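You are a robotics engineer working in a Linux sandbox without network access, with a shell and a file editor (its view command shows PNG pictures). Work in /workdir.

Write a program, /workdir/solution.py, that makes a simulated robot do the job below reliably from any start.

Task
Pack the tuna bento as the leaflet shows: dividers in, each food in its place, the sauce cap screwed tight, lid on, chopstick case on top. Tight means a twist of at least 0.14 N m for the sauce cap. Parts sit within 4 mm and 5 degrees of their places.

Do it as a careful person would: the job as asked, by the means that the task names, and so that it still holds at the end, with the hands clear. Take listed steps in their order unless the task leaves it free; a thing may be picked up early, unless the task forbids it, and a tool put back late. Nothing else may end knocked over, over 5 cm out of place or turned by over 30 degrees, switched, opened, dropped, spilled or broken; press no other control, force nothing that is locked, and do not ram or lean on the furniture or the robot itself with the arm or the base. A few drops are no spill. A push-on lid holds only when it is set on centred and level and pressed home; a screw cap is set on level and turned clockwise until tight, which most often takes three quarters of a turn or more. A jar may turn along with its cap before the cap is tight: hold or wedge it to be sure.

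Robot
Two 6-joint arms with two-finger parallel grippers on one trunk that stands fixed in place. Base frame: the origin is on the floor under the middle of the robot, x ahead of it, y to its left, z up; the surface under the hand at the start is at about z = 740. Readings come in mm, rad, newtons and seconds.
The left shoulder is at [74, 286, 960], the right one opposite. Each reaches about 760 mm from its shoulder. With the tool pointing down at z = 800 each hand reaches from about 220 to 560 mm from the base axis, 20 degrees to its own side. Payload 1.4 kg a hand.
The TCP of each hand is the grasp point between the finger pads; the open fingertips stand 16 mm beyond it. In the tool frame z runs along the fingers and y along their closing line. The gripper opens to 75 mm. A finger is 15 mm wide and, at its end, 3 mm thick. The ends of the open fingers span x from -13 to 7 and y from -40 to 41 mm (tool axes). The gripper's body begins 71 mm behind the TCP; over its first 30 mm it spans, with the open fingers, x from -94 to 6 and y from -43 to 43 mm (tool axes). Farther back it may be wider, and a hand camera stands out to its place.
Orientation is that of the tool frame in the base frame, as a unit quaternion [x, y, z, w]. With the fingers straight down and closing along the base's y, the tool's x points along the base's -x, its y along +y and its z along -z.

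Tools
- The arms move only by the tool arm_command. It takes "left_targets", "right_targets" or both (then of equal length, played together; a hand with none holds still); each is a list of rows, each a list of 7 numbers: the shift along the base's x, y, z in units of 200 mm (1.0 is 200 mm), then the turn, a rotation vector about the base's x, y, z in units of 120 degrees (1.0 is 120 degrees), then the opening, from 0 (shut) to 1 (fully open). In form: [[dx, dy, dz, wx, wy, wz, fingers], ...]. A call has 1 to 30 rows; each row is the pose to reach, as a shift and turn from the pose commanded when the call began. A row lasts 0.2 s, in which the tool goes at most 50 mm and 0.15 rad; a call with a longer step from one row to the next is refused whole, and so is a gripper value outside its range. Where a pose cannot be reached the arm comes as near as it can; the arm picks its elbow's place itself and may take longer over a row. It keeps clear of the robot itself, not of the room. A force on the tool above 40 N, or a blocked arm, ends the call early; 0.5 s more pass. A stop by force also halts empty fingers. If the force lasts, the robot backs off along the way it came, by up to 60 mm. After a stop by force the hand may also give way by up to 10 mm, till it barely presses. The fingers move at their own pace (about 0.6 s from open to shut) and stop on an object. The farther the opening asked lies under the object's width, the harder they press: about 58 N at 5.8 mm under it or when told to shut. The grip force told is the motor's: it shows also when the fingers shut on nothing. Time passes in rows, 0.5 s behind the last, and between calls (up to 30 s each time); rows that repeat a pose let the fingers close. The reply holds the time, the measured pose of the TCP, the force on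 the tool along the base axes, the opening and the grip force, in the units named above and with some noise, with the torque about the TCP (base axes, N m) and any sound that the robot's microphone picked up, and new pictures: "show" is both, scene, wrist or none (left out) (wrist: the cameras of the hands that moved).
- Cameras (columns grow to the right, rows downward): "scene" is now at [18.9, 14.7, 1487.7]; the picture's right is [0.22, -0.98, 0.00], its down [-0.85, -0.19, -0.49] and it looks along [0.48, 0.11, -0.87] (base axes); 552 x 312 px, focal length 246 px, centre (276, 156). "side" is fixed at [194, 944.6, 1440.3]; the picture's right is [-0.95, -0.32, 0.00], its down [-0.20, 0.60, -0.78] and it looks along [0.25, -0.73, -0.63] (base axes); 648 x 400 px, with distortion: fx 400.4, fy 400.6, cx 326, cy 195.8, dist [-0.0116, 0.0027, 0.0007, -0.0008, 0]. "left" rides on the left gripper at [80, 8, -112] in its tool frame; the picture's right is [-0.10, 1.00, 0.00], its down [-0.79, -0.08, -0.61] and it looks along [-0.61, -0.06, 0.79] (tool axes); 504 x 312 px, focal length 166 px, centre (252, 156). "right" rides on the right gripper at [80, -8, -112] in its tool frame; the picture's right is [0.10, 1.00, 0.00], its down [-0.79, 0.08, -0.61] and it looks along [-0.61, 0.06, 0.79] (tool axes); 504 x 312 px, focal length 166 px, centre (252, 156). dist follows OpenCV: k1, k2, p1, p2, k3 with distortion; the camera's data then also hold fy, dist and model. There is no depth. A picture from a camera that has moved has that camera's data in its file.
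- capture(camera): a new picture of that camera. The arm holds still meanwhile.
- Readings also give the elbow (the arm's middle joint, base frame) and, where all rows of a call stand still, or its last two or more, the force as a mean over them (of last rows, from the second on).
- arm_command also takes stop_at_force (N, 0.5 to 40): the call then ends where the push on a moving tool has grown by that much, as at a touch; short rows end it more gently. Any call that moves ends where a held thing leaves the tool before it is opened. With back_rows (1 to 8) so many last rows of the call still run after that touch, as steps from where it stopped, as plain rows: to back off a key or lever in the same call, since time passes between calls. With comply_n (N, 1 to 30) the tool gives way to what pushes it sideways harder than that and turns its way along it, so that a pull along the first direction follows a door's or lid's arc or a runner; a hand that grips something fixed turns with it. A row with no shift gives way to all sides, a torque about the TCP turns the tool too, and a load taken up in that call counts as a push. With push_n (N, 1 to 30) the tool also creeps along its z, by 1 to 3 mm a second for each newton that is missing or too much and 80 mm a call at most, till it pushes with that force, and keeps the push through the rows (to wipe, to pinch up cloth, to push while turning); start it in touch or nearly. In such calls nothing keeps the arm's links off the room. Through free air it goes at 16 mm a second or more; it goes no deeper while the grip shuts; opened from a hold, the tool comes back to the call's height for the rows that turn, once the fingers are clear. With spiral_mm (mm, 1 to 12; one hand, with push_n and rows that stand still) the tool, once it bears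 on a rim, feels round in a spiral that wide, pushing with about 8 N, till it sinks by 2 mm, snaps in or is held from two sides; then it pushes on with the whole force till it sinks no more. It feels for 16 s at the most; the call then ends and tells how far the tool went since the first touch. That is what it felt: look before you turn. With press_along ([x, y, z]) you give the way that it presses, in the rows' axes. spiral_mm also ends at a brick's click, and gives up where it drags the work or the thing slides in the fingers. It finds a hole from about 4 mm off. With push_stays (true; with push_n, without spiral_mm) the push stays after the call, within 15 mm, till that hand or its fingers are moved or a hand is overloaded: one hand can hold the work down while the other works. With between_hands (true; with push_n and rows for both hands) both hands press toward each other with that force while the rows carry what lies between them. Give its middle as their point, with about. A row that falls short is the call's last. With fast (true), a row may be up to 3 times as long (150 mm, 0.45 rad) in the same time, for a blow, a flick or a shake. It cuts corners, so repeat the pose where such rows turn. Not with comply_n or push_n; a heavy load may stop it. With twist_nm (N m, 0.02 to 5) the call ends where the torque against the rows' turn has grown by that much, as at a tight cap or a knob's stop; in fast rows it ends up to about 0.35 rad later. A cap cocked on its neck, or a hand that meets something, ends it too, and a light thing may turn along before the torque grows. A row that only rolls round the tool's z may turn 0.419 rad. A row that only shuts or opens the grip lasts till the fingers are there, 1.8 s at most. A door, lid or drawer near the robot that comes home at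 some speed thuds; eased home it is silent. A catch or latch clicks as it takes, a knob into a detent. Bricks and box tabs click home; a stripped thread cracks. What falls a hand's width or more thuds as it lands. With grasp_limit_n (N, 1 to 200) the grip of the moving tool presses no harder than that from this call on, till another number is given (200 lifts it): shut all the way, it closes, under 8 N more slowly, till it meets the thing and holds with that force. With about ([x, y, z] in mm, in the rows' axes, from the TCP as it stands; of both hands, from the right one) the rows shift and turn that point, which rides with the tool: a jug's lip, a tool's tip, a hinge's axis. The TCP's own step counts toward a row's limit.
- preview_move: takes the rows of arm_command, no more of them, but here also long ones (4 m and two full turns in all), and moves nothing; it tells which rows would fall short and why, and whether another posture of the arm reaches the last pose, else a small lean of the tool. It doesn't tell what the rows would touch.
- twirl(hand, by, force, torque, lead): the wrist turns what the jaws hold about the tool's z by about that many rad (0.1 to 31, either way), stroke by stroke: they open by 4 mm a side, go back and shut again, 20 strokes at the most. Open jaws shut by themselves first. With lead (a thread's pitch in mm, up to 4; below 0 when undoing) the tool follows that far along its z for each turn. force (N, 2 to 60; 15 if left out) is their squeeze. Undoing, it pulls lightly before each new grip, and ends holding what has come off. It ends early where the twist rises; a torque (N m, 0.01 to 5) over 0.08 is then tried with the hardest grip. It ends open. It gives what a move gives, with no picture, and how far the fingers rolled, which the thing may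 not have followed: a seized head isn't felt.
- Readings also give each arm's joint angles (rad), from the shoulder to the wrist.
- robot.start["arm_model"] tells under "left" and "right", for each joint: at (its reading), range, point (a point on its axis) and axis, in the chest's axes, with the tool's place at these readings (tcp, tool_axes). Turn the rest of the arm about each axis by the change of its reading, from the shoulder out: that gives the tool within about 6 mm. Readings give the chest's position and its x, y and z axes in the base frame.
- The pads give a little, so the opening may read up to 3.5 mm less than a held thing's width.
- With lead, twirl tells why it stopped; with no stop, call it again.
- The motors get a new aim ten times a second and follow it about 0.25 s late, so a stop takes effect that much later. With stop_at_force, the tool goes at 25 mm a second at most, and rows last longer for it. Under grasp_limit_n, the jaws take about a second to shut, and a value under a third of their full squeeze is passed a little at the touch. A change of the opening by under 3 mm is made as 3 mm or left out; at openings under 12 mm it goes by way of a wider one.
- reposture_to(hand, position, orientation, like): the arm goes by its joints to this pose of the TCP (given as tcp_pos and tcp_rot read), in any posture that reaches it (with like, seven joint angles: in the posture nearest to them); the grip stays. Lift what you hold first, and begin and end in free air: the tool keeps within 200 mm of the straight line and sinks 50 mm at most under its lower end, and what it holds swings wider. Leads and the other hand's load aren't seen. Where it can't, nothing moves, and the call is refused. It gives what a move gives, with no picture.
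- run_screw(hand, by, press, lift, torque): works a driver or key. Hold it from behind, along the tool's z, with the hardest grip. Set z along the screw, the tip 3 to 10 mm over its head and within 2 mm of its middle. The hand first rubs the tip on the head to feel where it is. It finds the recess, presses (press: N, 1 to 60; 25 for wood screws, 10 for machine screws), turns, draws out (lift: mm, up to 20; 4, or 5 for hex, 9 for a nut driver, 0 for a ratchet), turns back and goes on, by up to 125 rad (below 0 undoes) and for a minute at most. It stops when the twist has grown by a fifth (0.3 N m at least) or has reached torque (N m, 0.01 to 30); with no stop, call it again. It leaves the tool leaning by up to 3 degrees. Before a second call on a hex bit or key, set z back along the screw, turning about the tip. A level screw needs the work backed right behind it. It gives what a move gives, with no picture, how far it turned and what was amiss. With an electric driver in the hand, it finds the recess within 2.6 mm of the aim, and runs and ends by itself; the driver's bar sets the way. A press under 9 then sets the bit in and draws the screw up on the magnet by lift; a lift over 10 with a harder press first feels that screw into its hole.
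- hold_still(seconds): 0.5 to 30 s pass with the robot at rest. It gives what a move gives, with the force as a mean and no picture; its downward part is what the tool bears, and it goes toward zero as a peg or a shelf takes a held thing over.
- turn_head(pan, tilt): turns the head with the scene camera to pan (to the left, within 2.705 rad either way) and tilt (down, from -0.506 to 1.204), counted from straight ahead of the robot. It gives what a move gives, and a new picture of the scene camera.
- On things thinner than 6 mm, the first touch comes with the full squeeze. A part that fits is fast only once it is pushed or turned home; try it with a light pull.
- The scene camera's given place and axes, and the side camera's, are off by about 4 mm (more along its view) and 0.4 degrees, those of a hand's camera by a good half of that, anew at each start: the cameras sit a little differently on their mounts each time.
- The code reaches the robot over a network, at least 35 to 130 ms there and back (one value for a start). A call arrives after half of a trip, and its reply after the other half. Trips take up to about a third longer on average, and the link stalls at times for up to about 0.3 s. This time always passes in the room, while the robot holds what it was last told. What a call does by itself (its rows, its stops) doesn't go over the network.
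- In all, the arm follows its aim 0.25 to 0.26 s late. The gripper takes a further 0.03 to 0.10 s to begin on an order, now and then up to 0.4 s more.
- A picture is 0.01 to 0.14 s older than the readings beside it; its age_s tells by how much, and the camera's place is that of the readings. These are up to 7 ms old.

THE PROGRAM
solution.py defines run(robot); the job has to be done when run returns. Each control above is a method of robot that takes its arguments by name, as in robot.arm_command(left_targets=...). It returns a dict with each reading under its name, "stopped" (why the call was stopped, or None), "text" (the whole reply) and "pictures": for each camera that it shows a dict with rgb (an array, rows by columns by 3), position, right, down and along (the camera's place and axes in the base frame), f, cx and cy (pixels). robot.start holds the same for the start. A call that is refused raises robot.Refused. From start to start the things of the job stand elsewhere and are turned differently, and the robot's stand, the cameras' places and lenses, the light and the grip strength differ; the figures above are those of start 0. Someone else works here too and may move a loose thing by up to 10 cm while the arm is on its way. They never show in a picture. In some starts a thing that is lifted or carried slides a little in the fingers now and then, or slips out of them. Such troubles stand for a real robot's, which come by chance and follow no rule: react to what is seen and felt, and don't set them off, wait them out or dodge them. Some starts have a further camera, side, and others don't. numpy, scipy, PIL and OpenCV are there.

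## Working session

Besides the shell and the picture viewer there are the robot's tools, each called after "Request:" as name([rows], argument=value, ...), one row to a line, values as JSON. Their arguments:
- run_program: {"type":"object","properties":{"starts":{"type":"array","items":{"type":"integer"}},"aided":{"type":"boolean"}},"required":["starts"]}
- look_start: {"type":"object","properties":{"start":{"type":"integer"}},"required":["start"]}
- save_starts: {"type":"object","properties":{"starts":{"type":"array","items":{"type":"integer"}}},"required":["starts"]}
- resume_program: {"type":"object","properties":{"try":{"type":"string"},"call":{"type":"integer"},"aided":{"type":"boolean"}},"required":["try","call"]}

Start 0 reads:
t: 0.0
left_tcp_pos: [267.0, 58.8, 978.5]
left_tcp_rot: [0.008, 1.0, 0.0, 0.005]
left_ft_force: [-0.3, 0.6, 0.2]
left_torque: [0.0, 0.01, -0.01]
left_width: 75.0
left_grip_force: 0.1
left_joint angles: [0.771, 0.286, 0.0, 1.501, 1.347, 1.578, 0.756]
left_elbow: [128.0, 234.2, 1213.0]
right_tcp_pos: [326.5, -219.7, 977.3]
right_tcp_rot: [-0.003, 1.0, 0.007, -0.002]
right_ft_force: [0.3, -1.0, 0.6]
right_torque: [0.0, -0.02, 0.03]
right_width: 75.0
right_grip_force: 0.1
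right_joint angles: [0.246, 0.187, 0.0, 1.634, 1.323, 1.557, 0.239]
right_elbow: [127.2, -283.1, 1218.9]
chest position: [-0.1, 0.1, 960.1]
chest axes: [[1.0, -0.0002, 0.0], [0.0002, 1.0, 0.0], [0.0, 0.0, 1.0]]
head pan, tilt: [0.222, 1.058]
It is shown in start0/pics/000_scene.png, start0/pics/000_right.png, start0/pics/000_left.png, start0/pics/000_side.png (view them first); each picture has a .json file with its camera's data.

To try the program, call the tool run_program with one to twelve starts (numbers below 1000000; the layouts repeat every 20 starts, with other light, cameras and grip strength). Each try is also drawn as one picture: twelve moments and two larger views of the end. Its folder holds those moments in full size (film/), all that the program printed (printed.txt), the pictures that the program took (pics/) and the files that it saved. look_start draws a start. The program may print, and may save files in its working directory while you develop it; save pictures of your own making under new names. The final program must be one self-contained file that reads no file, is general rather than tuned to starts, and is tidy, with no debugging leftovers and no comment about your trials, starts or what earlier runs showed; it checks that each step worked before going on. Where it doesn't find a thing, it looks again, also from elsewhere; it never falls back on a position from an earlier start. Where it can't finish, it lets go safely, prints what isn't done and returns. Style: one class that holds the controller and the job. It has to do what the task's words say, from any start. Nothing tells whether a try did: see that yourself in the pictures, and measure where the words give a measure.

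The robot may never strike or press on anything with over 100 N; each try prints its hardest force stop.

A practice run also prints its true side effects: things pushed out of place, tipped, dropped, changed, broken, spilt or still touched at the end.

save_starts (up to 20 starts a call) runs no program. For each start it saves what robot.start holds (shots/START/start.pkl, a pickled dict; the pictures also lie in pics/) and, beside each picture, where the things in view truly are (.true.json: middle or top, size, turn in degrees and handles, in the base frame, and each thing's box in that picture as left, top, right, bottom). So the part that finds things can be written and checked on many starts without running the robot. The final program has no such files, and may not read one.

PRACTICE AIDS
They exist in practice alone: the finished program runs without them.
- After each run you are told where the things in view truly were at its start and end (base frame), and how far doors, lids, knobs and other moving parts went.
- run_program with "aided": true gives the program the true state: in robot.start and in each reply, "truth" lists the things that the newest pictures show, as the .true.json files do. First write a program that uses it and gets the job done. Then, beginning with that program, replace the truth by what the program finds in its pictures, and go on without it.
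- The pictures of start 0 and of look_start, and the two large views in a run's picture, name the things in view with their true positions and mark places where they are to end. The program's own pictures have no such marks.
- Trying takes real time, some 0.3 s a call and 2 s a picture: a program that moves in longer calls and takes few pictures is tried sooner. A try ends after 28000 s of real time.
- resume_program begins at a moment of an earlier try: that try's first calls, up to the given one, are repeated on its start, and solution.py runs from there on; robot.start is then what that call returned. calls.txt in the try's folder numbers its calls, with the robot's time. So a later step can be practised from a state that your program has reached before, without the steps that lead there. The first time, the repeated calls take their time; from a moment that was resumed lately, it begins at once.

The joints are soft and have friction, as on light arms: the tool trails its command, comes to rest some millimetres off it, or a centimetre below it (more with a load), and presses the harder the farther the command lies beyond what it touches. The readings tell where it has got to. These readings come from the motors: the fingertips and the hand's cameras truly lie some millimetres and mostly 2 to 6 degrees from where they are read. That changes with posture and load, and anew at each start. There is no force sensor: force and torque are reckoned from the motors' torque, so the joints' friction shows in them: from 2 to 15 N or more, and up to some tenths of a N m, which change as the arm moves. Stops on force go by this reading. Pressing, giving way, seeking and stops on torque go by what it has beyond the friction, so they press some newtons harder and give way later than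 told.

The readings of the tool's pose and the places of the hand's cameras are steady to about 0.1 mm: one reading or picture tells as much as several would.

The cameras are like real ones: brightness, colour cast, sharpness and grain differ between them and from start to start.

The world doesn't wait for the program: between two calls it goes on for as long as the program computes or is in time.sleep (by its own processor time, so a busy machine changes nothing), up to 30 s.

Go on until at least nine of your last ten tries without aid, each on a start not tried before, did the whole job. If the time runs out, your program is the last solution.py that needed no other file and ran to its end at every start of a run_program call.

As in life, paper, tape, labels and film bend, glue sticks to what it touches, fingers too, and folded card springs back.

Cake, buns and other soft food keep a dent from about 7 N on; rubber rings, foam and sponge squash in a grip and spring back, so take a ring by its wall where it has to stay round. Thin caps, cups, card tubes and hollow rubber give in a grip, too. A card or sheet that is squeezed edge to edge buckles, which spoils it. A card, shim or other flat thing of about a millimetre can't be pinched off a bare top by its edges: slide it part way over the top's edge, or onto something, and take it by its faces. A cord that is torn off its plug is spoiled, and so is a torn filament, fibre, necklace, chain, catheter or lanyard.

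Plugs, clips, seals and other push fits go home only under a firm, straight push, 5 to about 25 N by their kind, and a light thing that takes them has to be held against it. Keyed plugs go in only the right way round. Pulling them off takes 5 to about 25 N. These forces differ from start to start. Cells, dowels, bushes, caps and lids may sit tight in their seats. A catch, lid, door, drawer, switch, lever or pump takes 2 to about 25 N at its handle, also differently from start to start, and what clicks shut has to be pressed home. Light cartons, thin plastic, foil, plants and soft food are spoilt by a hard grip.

```bash
cd /workdir; ls -laR . | head -50; for f in start0/pics/*.json; do echo $f; cat $f; echo; done; nproc; free -g; python3 -c "import cv2, scipy, numpy; print(cv2.__version__, scipy.__version__, numpy.__version__)"; python3 --version
```

```text
.:
total 16
drwxr-xr-x  4 agent agent 4096 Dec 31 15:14 .
drwxr-xr-x 22 root  root  4096 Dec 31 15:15 ..
drwxr-xr-x  2 agent agent 4096 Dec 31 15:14 pics
drwxr-xr-x  3 agent agent 4096 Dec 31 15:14 start0

./pics:
total 8
drwxr-xr-x 2 agent agent 4096 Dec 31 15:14 .
drwxr-xr-x 4 agent agent 4096 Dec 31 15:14 ..

./start0:
total 12
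drwxr-xr-x 3 agent agent 4096 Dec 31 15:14 .
drwxr-xr-x 4 agent agent 4096 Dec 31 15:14 ..
drwxr-xr-x 2 agent agent 4096 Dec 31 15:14 pics

./start0/pics:
total 1144
drwxr-xr-x 2 agent agent   4096 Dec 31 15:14 .
drwxr-xr-x 3 agent agent   4096 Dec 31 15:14 ..
-rw-r--r-- 1 agent agent    195 Jan  1  1970 000_left.json
-rw-r--r-- 1 agent agent 236881 Jan  1  1970 000_left.png
-rw-r--r-- 1 agent agent    196 Jan  1  1970 000_right.json
-rw-r--r-- 1 agent agent 219738 Jan  1  1970 000_right.png
-rw-r--r-- 1 agent agent    192 Jan  1  1970 000_scene.json
-rw-r--r-- 1 agent agent 303098 Jan  1  1970 000_scene.png
-rw-r--r-- 1 agent agent    276 Jan  1  1970 000_side.json
-rw-r--r-- 1 agent agent 381173 Jan  1  1970 000_side.png
start0/pics/000_left.json
{"position": [187.4, 67.8, 1089.1], "right": [0.1139, 0.9935, 0.002], "down": [0.7789, -0.0905, 0.6205], "along": [0.6166, -0.0691, -0.7842], "f": 166.2, "cx": 252.0, "cy": 156.0, "age_s": 0.013}
start0/pics/000_right.json
{"position": [248.0, -229.6, 1089.5], "right": [-0.1042, 0.9945, 0.0153], "down": [0.7888, 0.0733, 0.6102], "along": [0.6057, 0.0757, -0.7921], "f": 166.2, "cx": 252.0, "cy": 156.0, "age_s": 0.03}
start0/pics/000_scene.json
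{"position": [18.9, 14.7, 1487.7], "right": [0.2203, -0.9754, 0.0], "down": [-0.8501, -0.192, -0.4903], "along": [0.4783, 0.108, -0.8716], "f": 245.9, "cx": 276.0, "cy": 156.0, "age_s": 0.035}
start0/pics/000_side.json
{"position": [194.0, 944.6, 1440.3], "right": [-0.9476, -0.3194, 0.0], "down": [-0.2018, 0.5987, -0.7751], "along": [0.2476, -0.7345, -0.6318], "f": 400.4, "cx": 326.0, "cy": 195.8, "fy": 400.6, "dist": [-0.0116, 0.0027, 0.0007, -0.0008, 0], "model": "radial", "age_s": 0.016}
2
               total        used        free      shared  buff/cache   available
Mem:               3           0           3           0           0           3
Swap:              0           0           0
4.12.0 1.16.1 2.3.5
Python 3.13.15
```

View /workdir/start0/pics/000_scene.png

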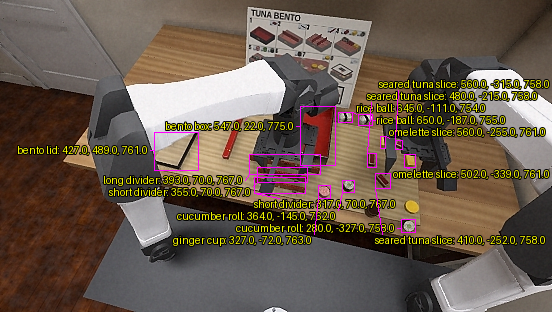

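View /workdir/start0/pics/000_right.png

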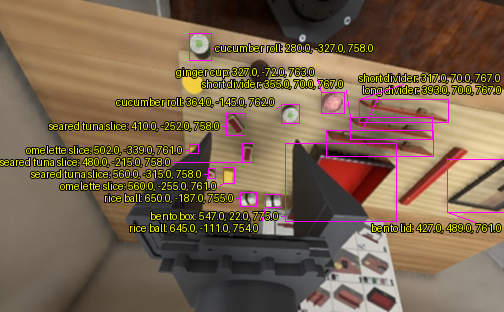

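View /workdir/start0/pics/000_left.png

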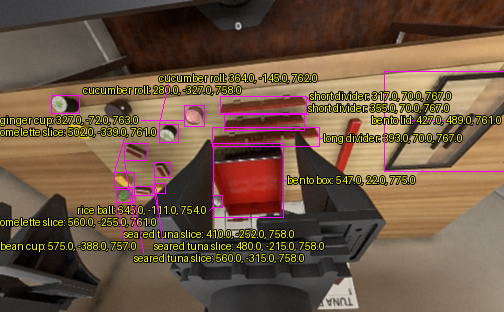

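View /workdir/start0/pics/000_side.png

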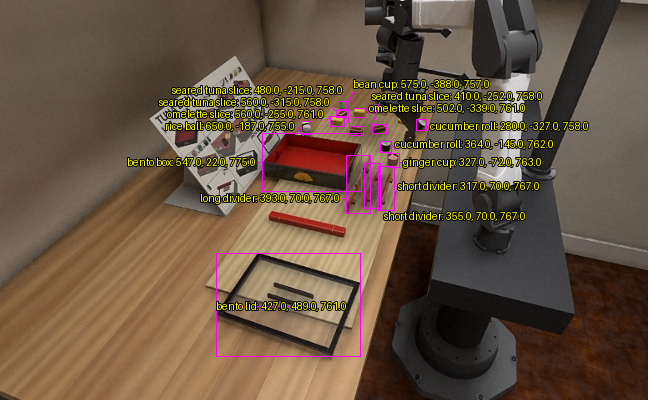

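Request:
save_starts(starts=[0,1,2,3,4,5,6,7,8,9,10,11,12,13,14,15,16,17,18,19])

```text
shots/0: start.pkl, pics/000_scene.true.json, pics/000_right.true.json, pics/000_left.true.json, pics/000_side.true.json
shots/1: start.pkl, pics/000_scene.true.json, pics/000_right.true.json, pics/000_left.true.json, pics/000_side.true.json
shots/2: start.pkl, pics/000_scene.true.json, pics/000_right.true.json, pics/000_left.true.json, pics/000_side.true.json
shots/3: start.pkl, pics/000_scene.true.json, pics/000_right.true.json, pics/000_left.true.json, pics/000_side.true.json
shots/4: start.pkl, pics/000_scene.true.json, pics/000_right.true.json, pics/000_left.true.json, pics/000_side.true.json
shots/5: start.pkl, pics/000_scene.true.json, pics/000_right.true.json, pics/000_left.true.json, pics/000_side.true.json
shots/6: start.pkl, pics/000_scene.true.json, pics/000_right.true.json, pics/000_left.true.json, pics/000_side.true.json
shots/7: start.pkl, pics/000_scene.true.json, pics/000_right.true.json, pics/000_left.true.json, pics/000_side.true.json
shots/8: start.pkl, pics/000_scene.true.json, pics/000_right.true.json, pics/000_left.true.json, pics/000_side.true.json
shots/9: start.pkl, pics/000_scene.true.json, pics/000_right.true.json, pics/000_left.true.json, pics/000_side.true.json
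shots/10: start.pkl, pics/000_scene.true.json, pics/000_right.true.json, pics/000_left.true.json, pics/000_side.true.json
shots/11: start.pkl, pics/000_scene.true.json, pics/000_right.true.json, pics/000_left.true.json, pics/000_side.true.json
shots/12: start.pkl, pics/000_scene.true.json, pics/000_right.true.json, pics/000_left.true.json, pics/000_side.true.json
shots/13: start.pkl, pics/000_scene.true.json, pics/000_right.true.json, pics/000_left.true.json, pics/000_side.true.json
shots/14: start.pkl, pics/000_scene.true.json, pics/000_right.true.json, pics/000_left.true.json, pics/000_side.true.json
shots/15: start.pkl, pics/000_scene.true.json, pics/000_right.true.json, pics/000_left.true.json, pics/000_side.true.json
shots/16: start.pkl, pics/000_scene.true.json, pics/000_right.true.json, pics/000_left.true.json, pics/000_side.true.json
shots/17: start.pkl, pics/000_scene.true.json, pics/000_right.true.json, pics/000_left.true.json, pics/000_side.true.json
shots/18: start.pkl, pics/000_scene.true.json, pics/000_right.true.json, pics/000_left.true.json, pics/000_side.true.json
shots/19: start.pkl, pics/000_scene.true.json, pics/000_right.true.json, pics/000_left.true.json, pics/000_side.true.json
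```

Request:
look_start(start=1)

```text
t: 0.0
left_tcp_pos: [290.3, 165.7, 977.1]
left_tcp_rot: [0.008, 1.0, 0.001, 0.003]
left_ft_force: [0.7, 0.0, 0.0]
left_torque: [0.01, 0.03, -0.03]
left_width: 75.1
left_grip_force: 0.1
left_joint angles: [0.459, 0.124, 0.0, 1.703, 1.311, 1.574, 0.443]
left_elbow: [107.0, 277.0, 1222.1]
right_tcp_pos: [271.3, -453.9, 1015.1]
right_tcp_rot: [0.006, 1.0, -0.007, -0.001]
right_ft_force: [1.1, 0.4, 0.3]
right_torque: [0.02, 0.0, 0.0]
right_width: 75.1
right_grip_force: 0.1
right_joint angles: [-0.538, 0.103, 0.0, 1.58, 1.456, 1.583, -0.525]
right_elbow: [100.2, -324.0, 1223.0]
chest position: [-0.3, -0.1, 960.1]
chest axes: [[1.0, -0.0002, 0.0], [0.0002, 1.0, 0.0], [0.0, 0.0, 1.0]]
head pan, tilt: [0.286, 1.098]
pictures: runs/002_start1/pics/000_scene.png, runs/002_start1/pics/000_right.png, runs/002_start1/pics/000_left.png, runs/002_start1/pics/000_side.png
```

```bash
cd /workdir; ls shots/0 shots/0/pics runs runs/*; python3 -c "
import json,pickle
for c in ['scene','left','right','side']:
    d=json.load(open(f'shots/0/pics/000_{c}.true.json'))
    print(c)
    for t in (d if isinstance(d,list) else d.items()): print('  ',t)
s=pickle.load(open('shots/0/start.pkl','rb'))
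for k,v in s.items():
    if k=='pictures':
        for c,p in v.items(): print(c,{a:(b if a!='rgb' else b.shape) for a,b in p.items()})
    else: print(k,v)
"
```

```text
runs:
002_start1

runs/002_start1:
pics

shots/0:
pics
start.pkl

shots/0/pics:
000_left.json
000_left.png
000_left.true.json
000_right.json
000_right.png
000_right.true.json
000_scene.json
000_scene.png
000_scene.true.json
000_side.json
000_side.png
000_side.true.json
scene
   ('time_s', 0.0)
   ('things', [{'name': 'bento box', 'centre': [547.0, 22.0, 775.0], 'size': [247.0, 176.0, 55.0], 'yaw': -180.0, 'tilt': 1, 'foot_top_z': [745.0, 806.0], 'box': [300, 106, 335, 165]}, {'name': 'long divider', 'centre': [393.0, 70.0, 767.0], 'size': [235.0, 5.0, 34.0], 'yaw': -90.0, 'tilt': 0, 'foot_top_z': [750.0, 784.0], 'box': [249, 154, 320, 174]}, {'name': 'bento lid', 'centre': [427.0, 489.0, 761.0], 'size': [247.0, 176.0, 22.0], 'yaw': -2.0, 'tilt': 0, 'foot_top_z': [750.0, 772.0], 'box': [154, 132, 198, 170]}, {'name': 'short divider', 'centre': [355.0, 70.0, 767.0], 'size': [164.0, 5.0, 34.0], 'yaw': -90.0, 'tilt': 0, 'foot_top_z': [750.0, 784.0], 'box': [257, 167, 307, 182]}, {'name': 'short divider', 'centre': [317.0, 70.0, 767.0], 'size': [164.0, 5.0, 34.0], 'yaw': -90.0, 'tilt': 0, 'foot_top_z': [750.0, 784.0], 'box': [254, 177, 305, 193]}, {'name': 'rice ball', 'centre': [645.0, -111.0, 754.0], 'size': [31.0, 48.0, 29.0], 'yaw': 19.0, 'tilt': 0, 'foot_top_z': [740.0, 769.0], 'box': [338, 112, 352, 122]}, {'name': 'omelette slice', 'centre': [560.0, -255.0, 761.0], 'size': [26.0, 42.0, 22.0], 'yaw': -90.0, 'tilt': 0, 'foot_top_z': [750.0, 772.0], 'box': [380, 136, 385, 148]}, {'name': 'cucumber roll', 'centre': [280.0, -327.0, 758.0], 'size': [32.0, 32.0, 24.0], 'yaw': -169.0, 'tilt': 30, 'foot_top_z':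 [738.0, 777.0], 'box': [401, 219, 415, 232]}, {'name': 'rice ball', 'centre': [650.0, -187.0, 755.0], 'size': [31.0, 48.0, 29.0], 'yaw': 32.0, 'tilt': 90, 'foot_top_z': [740.0, 771.0], 'box': [358, 114, 372, 125]}, {'name': 'omelette slice', 'centre': [502.0, -339.0, 761.0], 'size': [26.0, 42.0, 22.0], 'yaw': 98.0, 'tilt': 0, 'foot_top_z': [750.0, 772.0], 'box': [404, 154, 415, 167]}, {'name': 'cucumber roll', 'centre': [364.0, -145.0, 762.0], 'size': [32.0, 32.0, 24.0], 'yaw': 75.0, 'tilt': 0, 'foot_top_z': [750.0, 774.0], 'box': [342, 180, 354, 192]}, {'name': 'seared tuna slice', 'centre': [410.0, -252.0, 758.0], 'size': [22.0, 44.0, 16.0], 'yaw': -47.0, 'tilt': 0, 'foot_top_z': [750.0, 766.0], 'box': [375, 173, 390, 188]}, {'name': 'seared tuna slice', 'centre': [480.0, -215.0, 758.0], 'size': [22.0, 44.0, 16.0], 'yaw': -90.0, 'tilt': 0, 'foot_top_z': [750.0, 766.0], 'box': [367, 153, 376, 167]}, {'name': 'seared tuna slice', 'centre': [560.0, -315.0, 758.0], 'size': [22.0, 44.0, 16.0], 'yaw': -20.0, 'tilt': 0, 'foot_top_z': [750.0, 766.0], 'box': [395, 140, 402, 149]}, {'name': 'bean cup', 'centre': [575.0, -388.0, 757.0], 'size': [35.0, 35.0, 26.0], 'yaw': -12.0, 'tilt': 20, 'foot_top_z': [738.0, 777.0]}, {'name': 'ginger cup', 'centre': [327.0, -72.0, 763.0], 'size': [35.0, 35.0, 26.0], 'yaw': -1.0, 'tilt': 0, 'foot_top_z': [750.0, 776.0], 'box': [318, 185, 330, 198]}])
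left
   ('time_s', 0.0)
   ('things', [{'name': 'bento box', 'centre': [547.0, 22.0, 775.0], 'size': [247.0, 176.0, 55.0], 'yaw': -180.0, 'tilt': 1, 'foot_top_z': [745.0, 806.0], 'box': [213, 143, 283, 217]}, {'name': 'long divider', 'centre': [393.0, 70.0, 767.0], 'size': [235.0, 5.0, 34.0], 'yaw': -90.0, 'tilt': 0, 'foot_top_z': [750.0, 784.0], 'box': [212, 127, 319, 146]}, {'name': 'bento lid', 'centre': [427.0, 489.0, 761.0], 'size': [247.0, 176.0, 22.0], 'yaw': -2.0, 'tilt': 0, 'foot_top_z': [750.0, 772.0], 'box': [384, 71, 504, 171]}, {'name': 'short divider', 'centre': [355.0, 70.0, 767.0], 'size': [164.0, 5.0, 34.0], 'yaw': -90.0, 'tilt': 0, 'foot_top_z': [750.0, 784.0], 'box': [224, 113, 304, 130]}, {'name': 'short divider', 'centre': [317.0, 70.0, 767.0], 'size': [164.0, 5.0, 34.0], 'yaw': -90.0, 'tilt': 0, 'foot_top_z': [750.0, 784.0], 'box': [220, 96, 306, 114]}, {'name': 'rice ball', 'centre': [645.0, -111.0, 754.0], 'size': [31.0, 48.0, 29.0], 'yaw': 19.0, 'tilt': 0, 'foot_top_z': [740.0, 769.0], 'box': [213, 195, 222, 207]}, {'name': 'omelette slice', 'centre': [560.0, -255.0, 761.0], 'size': [26.0, 42.0, 22.0], 'yaw': -90.0, 'tilt': 0, 'foot_top_z': [750.0, 772.0], 'box': [154, 183, 165, 193]}, {'name': 'cucumber roll', 'centre': [280.0, -327.0, 758.0], 'size': [32.0, 32.0, 24.0], 'yaw': -169.0, 'tilt': 30, 'foot_top_z': [738.0, 777.0], 'box': [51, 95, 79, 113]}, {'name': 'rice ball', 'centre': [650.0, -187.0, 755.0], 'size': [31.0, 48.0, 29.0], 'yaw': 32.0, 'tilt': 90, 'foot_top_z': [740.0, 771.0]}, {'name': 'omelette slice', 'centre': [502.0, -339.0, 761.0], 'size': [26.0, 42.0, 22.0], 'yaw': 98.0, 'tilt': 0, 'foot_top_z': [750.0, 772.0], 'box': [114, 172, 134, 187]}, {'name': 'cucumber roll', 'centre': [364.0, -145.0, 762.0], 'size': [32.0, 32.0, 24.0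], 'yaw': 75.0, 'tilt': 0, 'foot_top_z': [750.0, 774.0], 'box': [159, 124, 178, 142]}, {'name': 'seared tuna slice', 'centre': [410.0, -252.0, 758.0], 'size': [22.0, 44.0, 16.0], 'yaw': -47.0, 'tilt': 0, 'foot_top_z': [750.0, 766.0], 'box': [124, 143, 147, 160]}, {'name': 'seared tuna slice', 'centre': [480.0, -215.0, 758.0], 'size': [22.0, 44.0, 16.0], 'yaw': -90.0, 'tilt': 0, 'foot_top_z': [750.0, 766.0], 'box': [154, 162, 170, 177]}, {'name': 'seared tuna slice', 'centre': [560.0, -315.0, 758.0], 'size': [22.0, 44.0, 16.0], 'yaw': -20.0, 'tilt': 0, 'foot_top_z': [750.0, 766.0], 'box': [134, 186, 152, 195]}, {'name': 'bean cup', 'centre': [575.0, -388.0, 757.0], 'size': [35.0, 35.0, 26.0], 'yaw': -12.0, 'tilt': 20, 'foot_top_z': [738.0, 777.0], 'box': [116, 189, 132, 202]}, {'name': 'ginger cup', 'centre': [327.0, -72.0, 763.0], 'size': [35.0, 35.0, 26.0], 'yaw': -1.0, 'tilt': 0, 'foot_top_z': [750.0, 776.0], 'box': [184, 105, 204, 126]}])
right
   ('time_s', 0.0)
   ('things', [{'name': 'bento box', 'centre': [547.0, 22.0, 775.0], 'size': [247.0, 176.0, 55.0], 'yaw': -180.0, 'tilt': 1, 'foot_top_z': [745.0, 806.0], 'box': [285, 143, 396, 221]}, {'name': 'long divider', 'centre': [393.0, 70.0, 767.0], 'size': [235.0, 5.0, 34.0], 'yaw': -90.0, 'tilt': 0, 'foot_top_z': [750.0, 784.0], 'box': [326, 130, 433, 156]}, {'name': 'bento lid', 'centre': [427.0, 489.0, 761.0], 'size': [247.0, 176.0, 22.0], 'yaw': -2.0, 'tilt': 0, 'foot_top_z': [750.0, 772.0], 'box': [447, 159, 504, 212]}, {'name': 'short divider', 'centre': [355.0, 70.0, 767.0], 'size': [164.0, 5.0, 34.0], 'yaw': -90.0, 'tilt': 0, 'foot_top_z': [750.0, 784.0], 'box': [350, 117, 432, 139]}, {'name': 'short divider', 'centre': [317.0, 70.0, 767.0], 'size': [164.0, 5.0, 34.0], 'yaw': -90.0, 'tilt': 0, 'foot_top_z':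 [750.0, 784.0], 'box': [359, 99, 448, 122]}, {'name': 'rice ball', 'centre': [645.0, -111.0, 754.0], 'size': [31.0, 48.0, 29.0], 'yaw': 19.0, 'tilt': 0, 'foot_top_z': [740.0, 769.0], 'box': [265, 194, 281, 207]}, {'name': 'omelette slice', 'centre': [560.0, -255.0, 761.0], 'size': [26.0, 42.0, 22.0], 'yaw': -90.0, 'tilt': 0, 'foot_top_z': [750.0, 772.0], 'box': [223, 167, 234, 183]}, {'name': 'cucumber roll', 'centre': [280.0, -327.0, 758.0], 'size': [32.0, 32.0, 24.0], 'yaw': -169.0, 'tilt': 30, 'foot_top_z': [738.0, 777.0], 'box': [189, 33, 211, 60]}, {'name': 'rice ball', 'centre': [650.0, -187.0, 755.0], 'size': [31.0, 48.0, 29.0], 'yaw': 32.0, 'tilt': 90, 'foot_top_z': [740.0, 771.0], 'box': [240, 192, 256, 206]}, {'name': 'omelette slice', 'centre': [502.0, -339.0, 761.0], 'size': [26.0, 42.0, 22.0], 'yaw': 98.0, 'tilt': 0, 'foot_top_z': [750.0, 772.0], 'box': [189, 144, 198, 153]}, {'name': 'cucumber roll', 'centre': [364.0, -145.0, 762.0], 'size': [32.0, 32.0, 24.0], 'yaw': 75.0, 'tilt': 0, 'foot_top_z': [750.0, 774.0], 'box': [281, 104, 299, 123]}, {'name': 'seared tuna slice', 'centre': [410.0, -252.0, 758.0], 'size': [22.0, 44.0, 16.0], 'yaw': -47.0, 'tilt': 0, 'foot_top_z': [750.0, 766.0], 'box': [226, 113, 245, 135]}, {'name': 'seared tuna slice', 'centre': [480.0, -215.0, 758.0], 'size': [22.0, 44.0, 16.0], 'yaw': -90.0, 'tilt': 0, 'foot_top_z': [750.0, 766.0], 'box': [242, 143, 253, 162]}, {'name': 'seared tuna slice', 'centre': [560.0, -315.0, 758.0], 'size': [22.0, 44.0, 16.0], 'yaw': -20.0, 'tilt': 0, 'foot_top_z': [750.0, 766.0], 'box': [208, 168, 215, 178]}, {'name': 'bean cup', 'centre': [575.0, -388.0, 757.0], 'size': [35.0, 35.0, 26.0], 'yaw': -12.0, 'tilt': 20, 'foot_top_z': [738.0, 777.0]}, {'name': 'ginger cup', 'centre': [327.0, -72.0, 763.0],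 'size': [35.0, 35.0, 26.0], 'yaw': -1.0, 'tilt': 0, 'foot_top_z': [750.0, 776.0], 'box': [321, 92, 344, 113]}])
side
   ('time_s', 0.0)
   ('things', [{'name': 'bento box', 'centre': [547.0, 22.0, 775.0], 'size': [247.0, 176.0, 55.0], 'yaw': -180.0, 'tilt': 1, 'foot_top_z': [745.0, 806.0], 'box': [262, 133, 361, 191]}, {'name': 'long divider', 'centre': [393.0, 70.0, 767.0], 'size': [235.0, 5.0, 34.0], 'yaw': -90.0, 'tilt': 0, 'foot_top_z': [750.0, 784.0], 'box': [346, 155, 370, 213]}, {'name': 'bento lid', 'centre': [427.0, 489.0, 761.0], 'size': [247.0, 176.0, 22.0], 'yaw': -2.0, 'tilt': 0, 'foot_top_z': [750.0, 772.0], 'box': [216, 253, 360, 356]}, {'name': 'short divider', 'centre': [355.0, 70.0, 767.0], 'size': [164.0, 5.0, 34.0], 'yaw': -90.0, 'tilt': 0, 'foot_top_z': [750.0, 784.0], 'box': [364, 163, 380, 208]}, {'name': 'short divider', 'centre': [317.0, 70.0, 767.0], 'size': [164.0, 5.0, 34.0], 'yaw': -90.0, 'tilt': 0, 'foot_top_z': [750.0, 784.0], 'box': [378, 166, 394, 210]}, {'name': 'rice ball', 'centre': [645.0, -111.0, 754.0], 'size': [31.0, 48.0, 29.0], 'yaw': 19.0, 'tilt': 0, 'foot_top_z': [740.0, 769.0]}, {'name': 'omelette slice', 'centre': [560.0, -255.0, 761.0], 'size': [26.0, 42.0, 22.0], 'yaw': -90.0, 'tilt': 0, 'foot_top_z': [750.0, 772.0], 'box': [330, 116, 344, 126]}, {'name': 'cucumber roll', 'centre': [280.0, -327.0, 758.0], 'size': [32.0, 32.0, 24.0], 'yaw': -169.0, 'tilt': 30, 'foot_top_z': [738.0, 777.0], 'box': [416, 119, 426, 130]}, {'name': 'rice ball', 'centre': [650.0, -187.0, 755.0], 'size': [31.0, 48.0, 29.0], 'yaw': 32.0, 'tilt': 90, 'foot_top_z': [740.0, 771.0], 'box': [301, 121, 311, 134]}, {'name': 'omelette slice', 'centre': [502.0, -339.0, 761.0], 'size': [26.0, 42.0, 22.0], 'yaw': 98.0, 'tilt': 0, 'foot_top_z': [750.0, 772.0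], 'box': [353, 108, 365, 117]}, {'name': 'cucumber roll', 'centre': [364.0, -145.0, 762.0], 'size': [32.0, 32.0, 24.0], 'yaw': 75.0, 'tilt': 0, 'foot_top_z': [750.0, 774.0], 'box': [380, 141, 391, 152]}, {'name': 'seared tuna slice', 'centre': [410.0, -252.0, 758.0], 'size': [22.0, 44.0, 16.0], 'yaw': -47.0, 'tilt': 0, 'foot_top_z': [750.0, 766.0], 'box': [372, 124, 386, 133]}, {'name': 'seared tuna slice', 'centre': [480.0, -215.0, 758.0], 'size': [22.0, 44.0, 16.0], 'yaw': -90.0, 'tilt': 0, 'foot_top_z': [750.0, 766.0], 'box': [349, 126, 363, 135]}, {'name': 'seared tuna slice', 'centre': [560.0, -315.0, 758.0], 'size': [22.0, 44.0, 16.0], 'yaw': -20.0, 'tilt': 0, 'foot_top_z': [750.0, 766.0], 'box': [336, 110, 348, 117]}, {'name': 'bean cup', 'centre': [575.0, -388.0, 757.0], 'size': [35.0, 35.0, 26.0], 'yaw': -12.0, 'tilt': 20, 'foot_top_z': [738.0, 777.0], 'box': [339, 101, 349, 109]}, {'name': 'ginger cup', 'centre': [327.0, -72.0, 763.0], 'size': [35.0, 35.0, 26.0], 'yaw': -1.0, 'tilt': 0, 'foot_top_z': [750.0, 776.0], 'box': [387, 153, 399, 167]}])
stopped None
text t: 0.0
left_tcp_pos: [267.0, 58.8, 978.5]
left_tcp_rot: [0.008, 1.0, 0.0, 0.005]
left_ft_force: [-0.3, 0.6, 0.2]
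left_torque: [0.0, 0.01, -0.01]
left_width: 75.0
left_grip_force: 0.1
left_joint angles: [0.771, 0.286, 0.0, 1.501, 1.347, 1.578, 0.756]
left_elbow: [128.0, 234.2, 1213.0]
right_tcp_pos: [326.5, -219.7, 977.3]
right_tcp_rot: [-0.003, 1.0, 0.007, -0.002]
right_ft_force: [0.3, -1.0, 0.6]
right_torque: [0.0, -0.02, 0.03]
right_width: 75.0
right_grip_force: 0.1
right_joint angles: [0.246, 0.187, 0.0, 1.634, 1.323, 1.557, 0.239]
right_elbow: [127.2, -283.1, 1218.9]
chest position: [-0.1, 0.1, 960.1]
chest axes: [[1.0, -0.0002, 0.0], [0.0002, 1.0, 0.0], [0.0, 0.0, 1.0]]
head pan, tilt: [0.222, 1.058]
t 0.0
left_tcp_pos [267.0, 58.8, 978.5]
left_tcp_rot [0.008, 1.0, 0.0, 0.005]
left_ft_force [-0.3, 0.6, 0.2]
left_torque [0.0, 0.01, -0.01]
left_width 75.0
left_grip_force 0.1
left_joint angles [0.771, 0.286, 0.0, 1.501, 1.347, 1.578, 0.756]
left_elbow [128.0, 234.2, 1213.0]
right_tcp_pos [326.5, -219.7, 977.3]
right_tcp_rot [-0.003, 1.0, 0.007, -0.002]
right_ft_force [0.3, -1.0, 0.6]
right_torque [0.0, -0.02, 0.03]
right_width 75.0
right_grip_force 0.1
right_joint angles [0.246, 0.187, 0.0, 1.634, 1.323, 1.557, 0.239]
right_elbow [127.2, -283.1, 1218.9]
chest position [-0.1, 0.1, 960.1]
chest axes [[1.0, -0.0002, 0.0], [0.0002, 1.0, 0.0], [0.0, 0.0, 1.0]]
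head pan, tilt [0.222, 1.058]
scene {'position': array([  18.9,   14.7, 1487.7]), 'right': array([ 0.2203, -0.9754,  0.    ]), 'down': array([-0.8501, -0.192 , -0.4903]), 'along': array([ 0.4783,  0.108 , -0.8716]), 'f': 245.9, 'cx': 276.0, 'cy': 156.0, 'age_s': 0.035, 'rgb': (312, 552, 3)}
right {'position': array([ 248. , -229.6, 1089.5]), 'right': array([-0.1042,  0.9945,  0.0153]), 'down': array([0.7888, 0.0733, 0.6102]), 'along': array([ 0.6057,  0.0757, -0.7921]), 'f': 166.2, 'cx': 252.0, 'cy': 156.0, 'age_s': 0.03, 'rgb': (312, 504, 3)}
left {'position': array([ 187.4,   67.8, 1089.1]), 'right': array([0.1139, 0.9935, 0.002 ]), 'down': array([ 0.7789, -0.0905,  0.6205]), 'along': array([ 0.6166, -0.0691, -0.7842]), 'f': 166.2, 'cx': 252.0, 'cy': 156.0, 'age_s': 0.013, 'rgb': (312, 504, 3)}
side {'position': array([ 194. ,  944.6, 1440.3]), 'right': array([-0.9476, -0.3194,  0.    ]), 'down': array([-0.2018,  0.5987, -0.7751]), 'along': array([ 0.2476, -0.7345, -0.6318]), 'f': 400.4, 'cx': 326.0, 'cy': 195.8, 'fy': 400.6, 'dist': array([-0.0116,  0.0027,  0.0007, -0.0008,  0.    ]), 'model': 'radial', 'age_s': 0.016, 'rgb': (400, 648, 3)}
arm_model {'left': {'at': [0.77056, 0.28658, 0.0, 1.50046, 1.3467, 1.5783, 0.75485], 'range': [[-2.58309, 3.01942], [-1.53589, 2.05949], [0.0, 0.0], [0.03491, 3.05433], [-1.53589, 1.53589], [0.03491, 3.10669], [-2.05949, 2.05949]], 'point': [[60.0, 300.0, -40.9], [74.3, 286.1, 0.0], [74.3, 286.1, 0.0], [127.9, 234.1, 253.2], [308.8, 58.4, 259.3], [337.6, 30.5, 185.6], [309.7, 58.0, 150.0]], 'axis': [[0.0, 0.0, -1.0], [0.6965, 0.7175, 0.0], [0.0, 0.0, 0.0], [0.6965, 0.7175, 0.0], [0.6965, 0.7175, 0.0], [0.7175, -0.6965, 0.008], [-0.011, 0.0001, 0.9999]], 'slides': [False, False, False, False, False, False, False], 'tcp': [267.1, 58.7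, 18.5], 'tool_axes': [[-0.9998, 0.0156, -0.011], [0.0156, 0.9999, 0.0], [0.011, -0.0001, -0.9999]]}, 'right': {'at': [0.24679, 0.18588, 0.0, 1.6331, 1.32244, 1.55614, 0.23911], 'range': [[-2.58309, 3.01942], [-1.53589, 2.05949], [0.0, 0.0], [0.03491, 3.05433], [-1.53589, 1.53589], [0.03491, 3.10669], [-2.05949, 2.05949]], 'point': [[60.0, -300.0, -40.9], [79.4, -295.1, 0.0], [79.4, -295.1, 0.0], [126.7, -283.2, 259.5], [371.3, -221.5, 257.4], [409.6, -211.9, 183.4], [371.2, -221.1, 148.1]], 'axis': [[0.0, 0.0, 1.0], [-0.2443, 0.9697, 0.0], [0.0, 0.0, 0.0], [-0.2443, 0.9697, 0.0], [-0.2443, 0.9697, 0.0], [-0.9697, -0.2443, -0.0001], [-0.0035, 0.0143, -0.9999]], 'slides': [False, False, False, False, False, False, False], 'tcp': [326.7, -219.5, 17.3], 'tool_axes': [[-1.0, -0.0078, 0.0034], [-0.0078, 0.9999, 0.0144], [-0.0035, 0.0143, -0.9999]]}}
```

```bash
cd /workdir; mkdir -p tmp; cat > up.py <<'E'
import sys,cv2
src,dst=sys.argv[1:3]
im=cv2.imread(src)
k=float(sys.argv[3]) if len(sys.argv)>3 else 3
if len(sys.argv)>4:
    a,b,c,d=map(int,sys.argv[4:8]); im=im[b:d,a:c]
cv2.imwrite(dst,cv2.resize(im,None,fx=k,fy=k,interpolation=cv2.INTER_CUBIC))
E
python3 up.py shots/0/pics/000_scene.png tmp/a.png 3; python3 up.py shots/0/pics/000_side.png tmp/b.png 2.5;  python3 up.py shots/0/pics/000_right.png tmp/c.png 3; python3 up.py runs/002_start1/pics/000_scene.png tmp/d.png 3
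```

```text
(no output)
```

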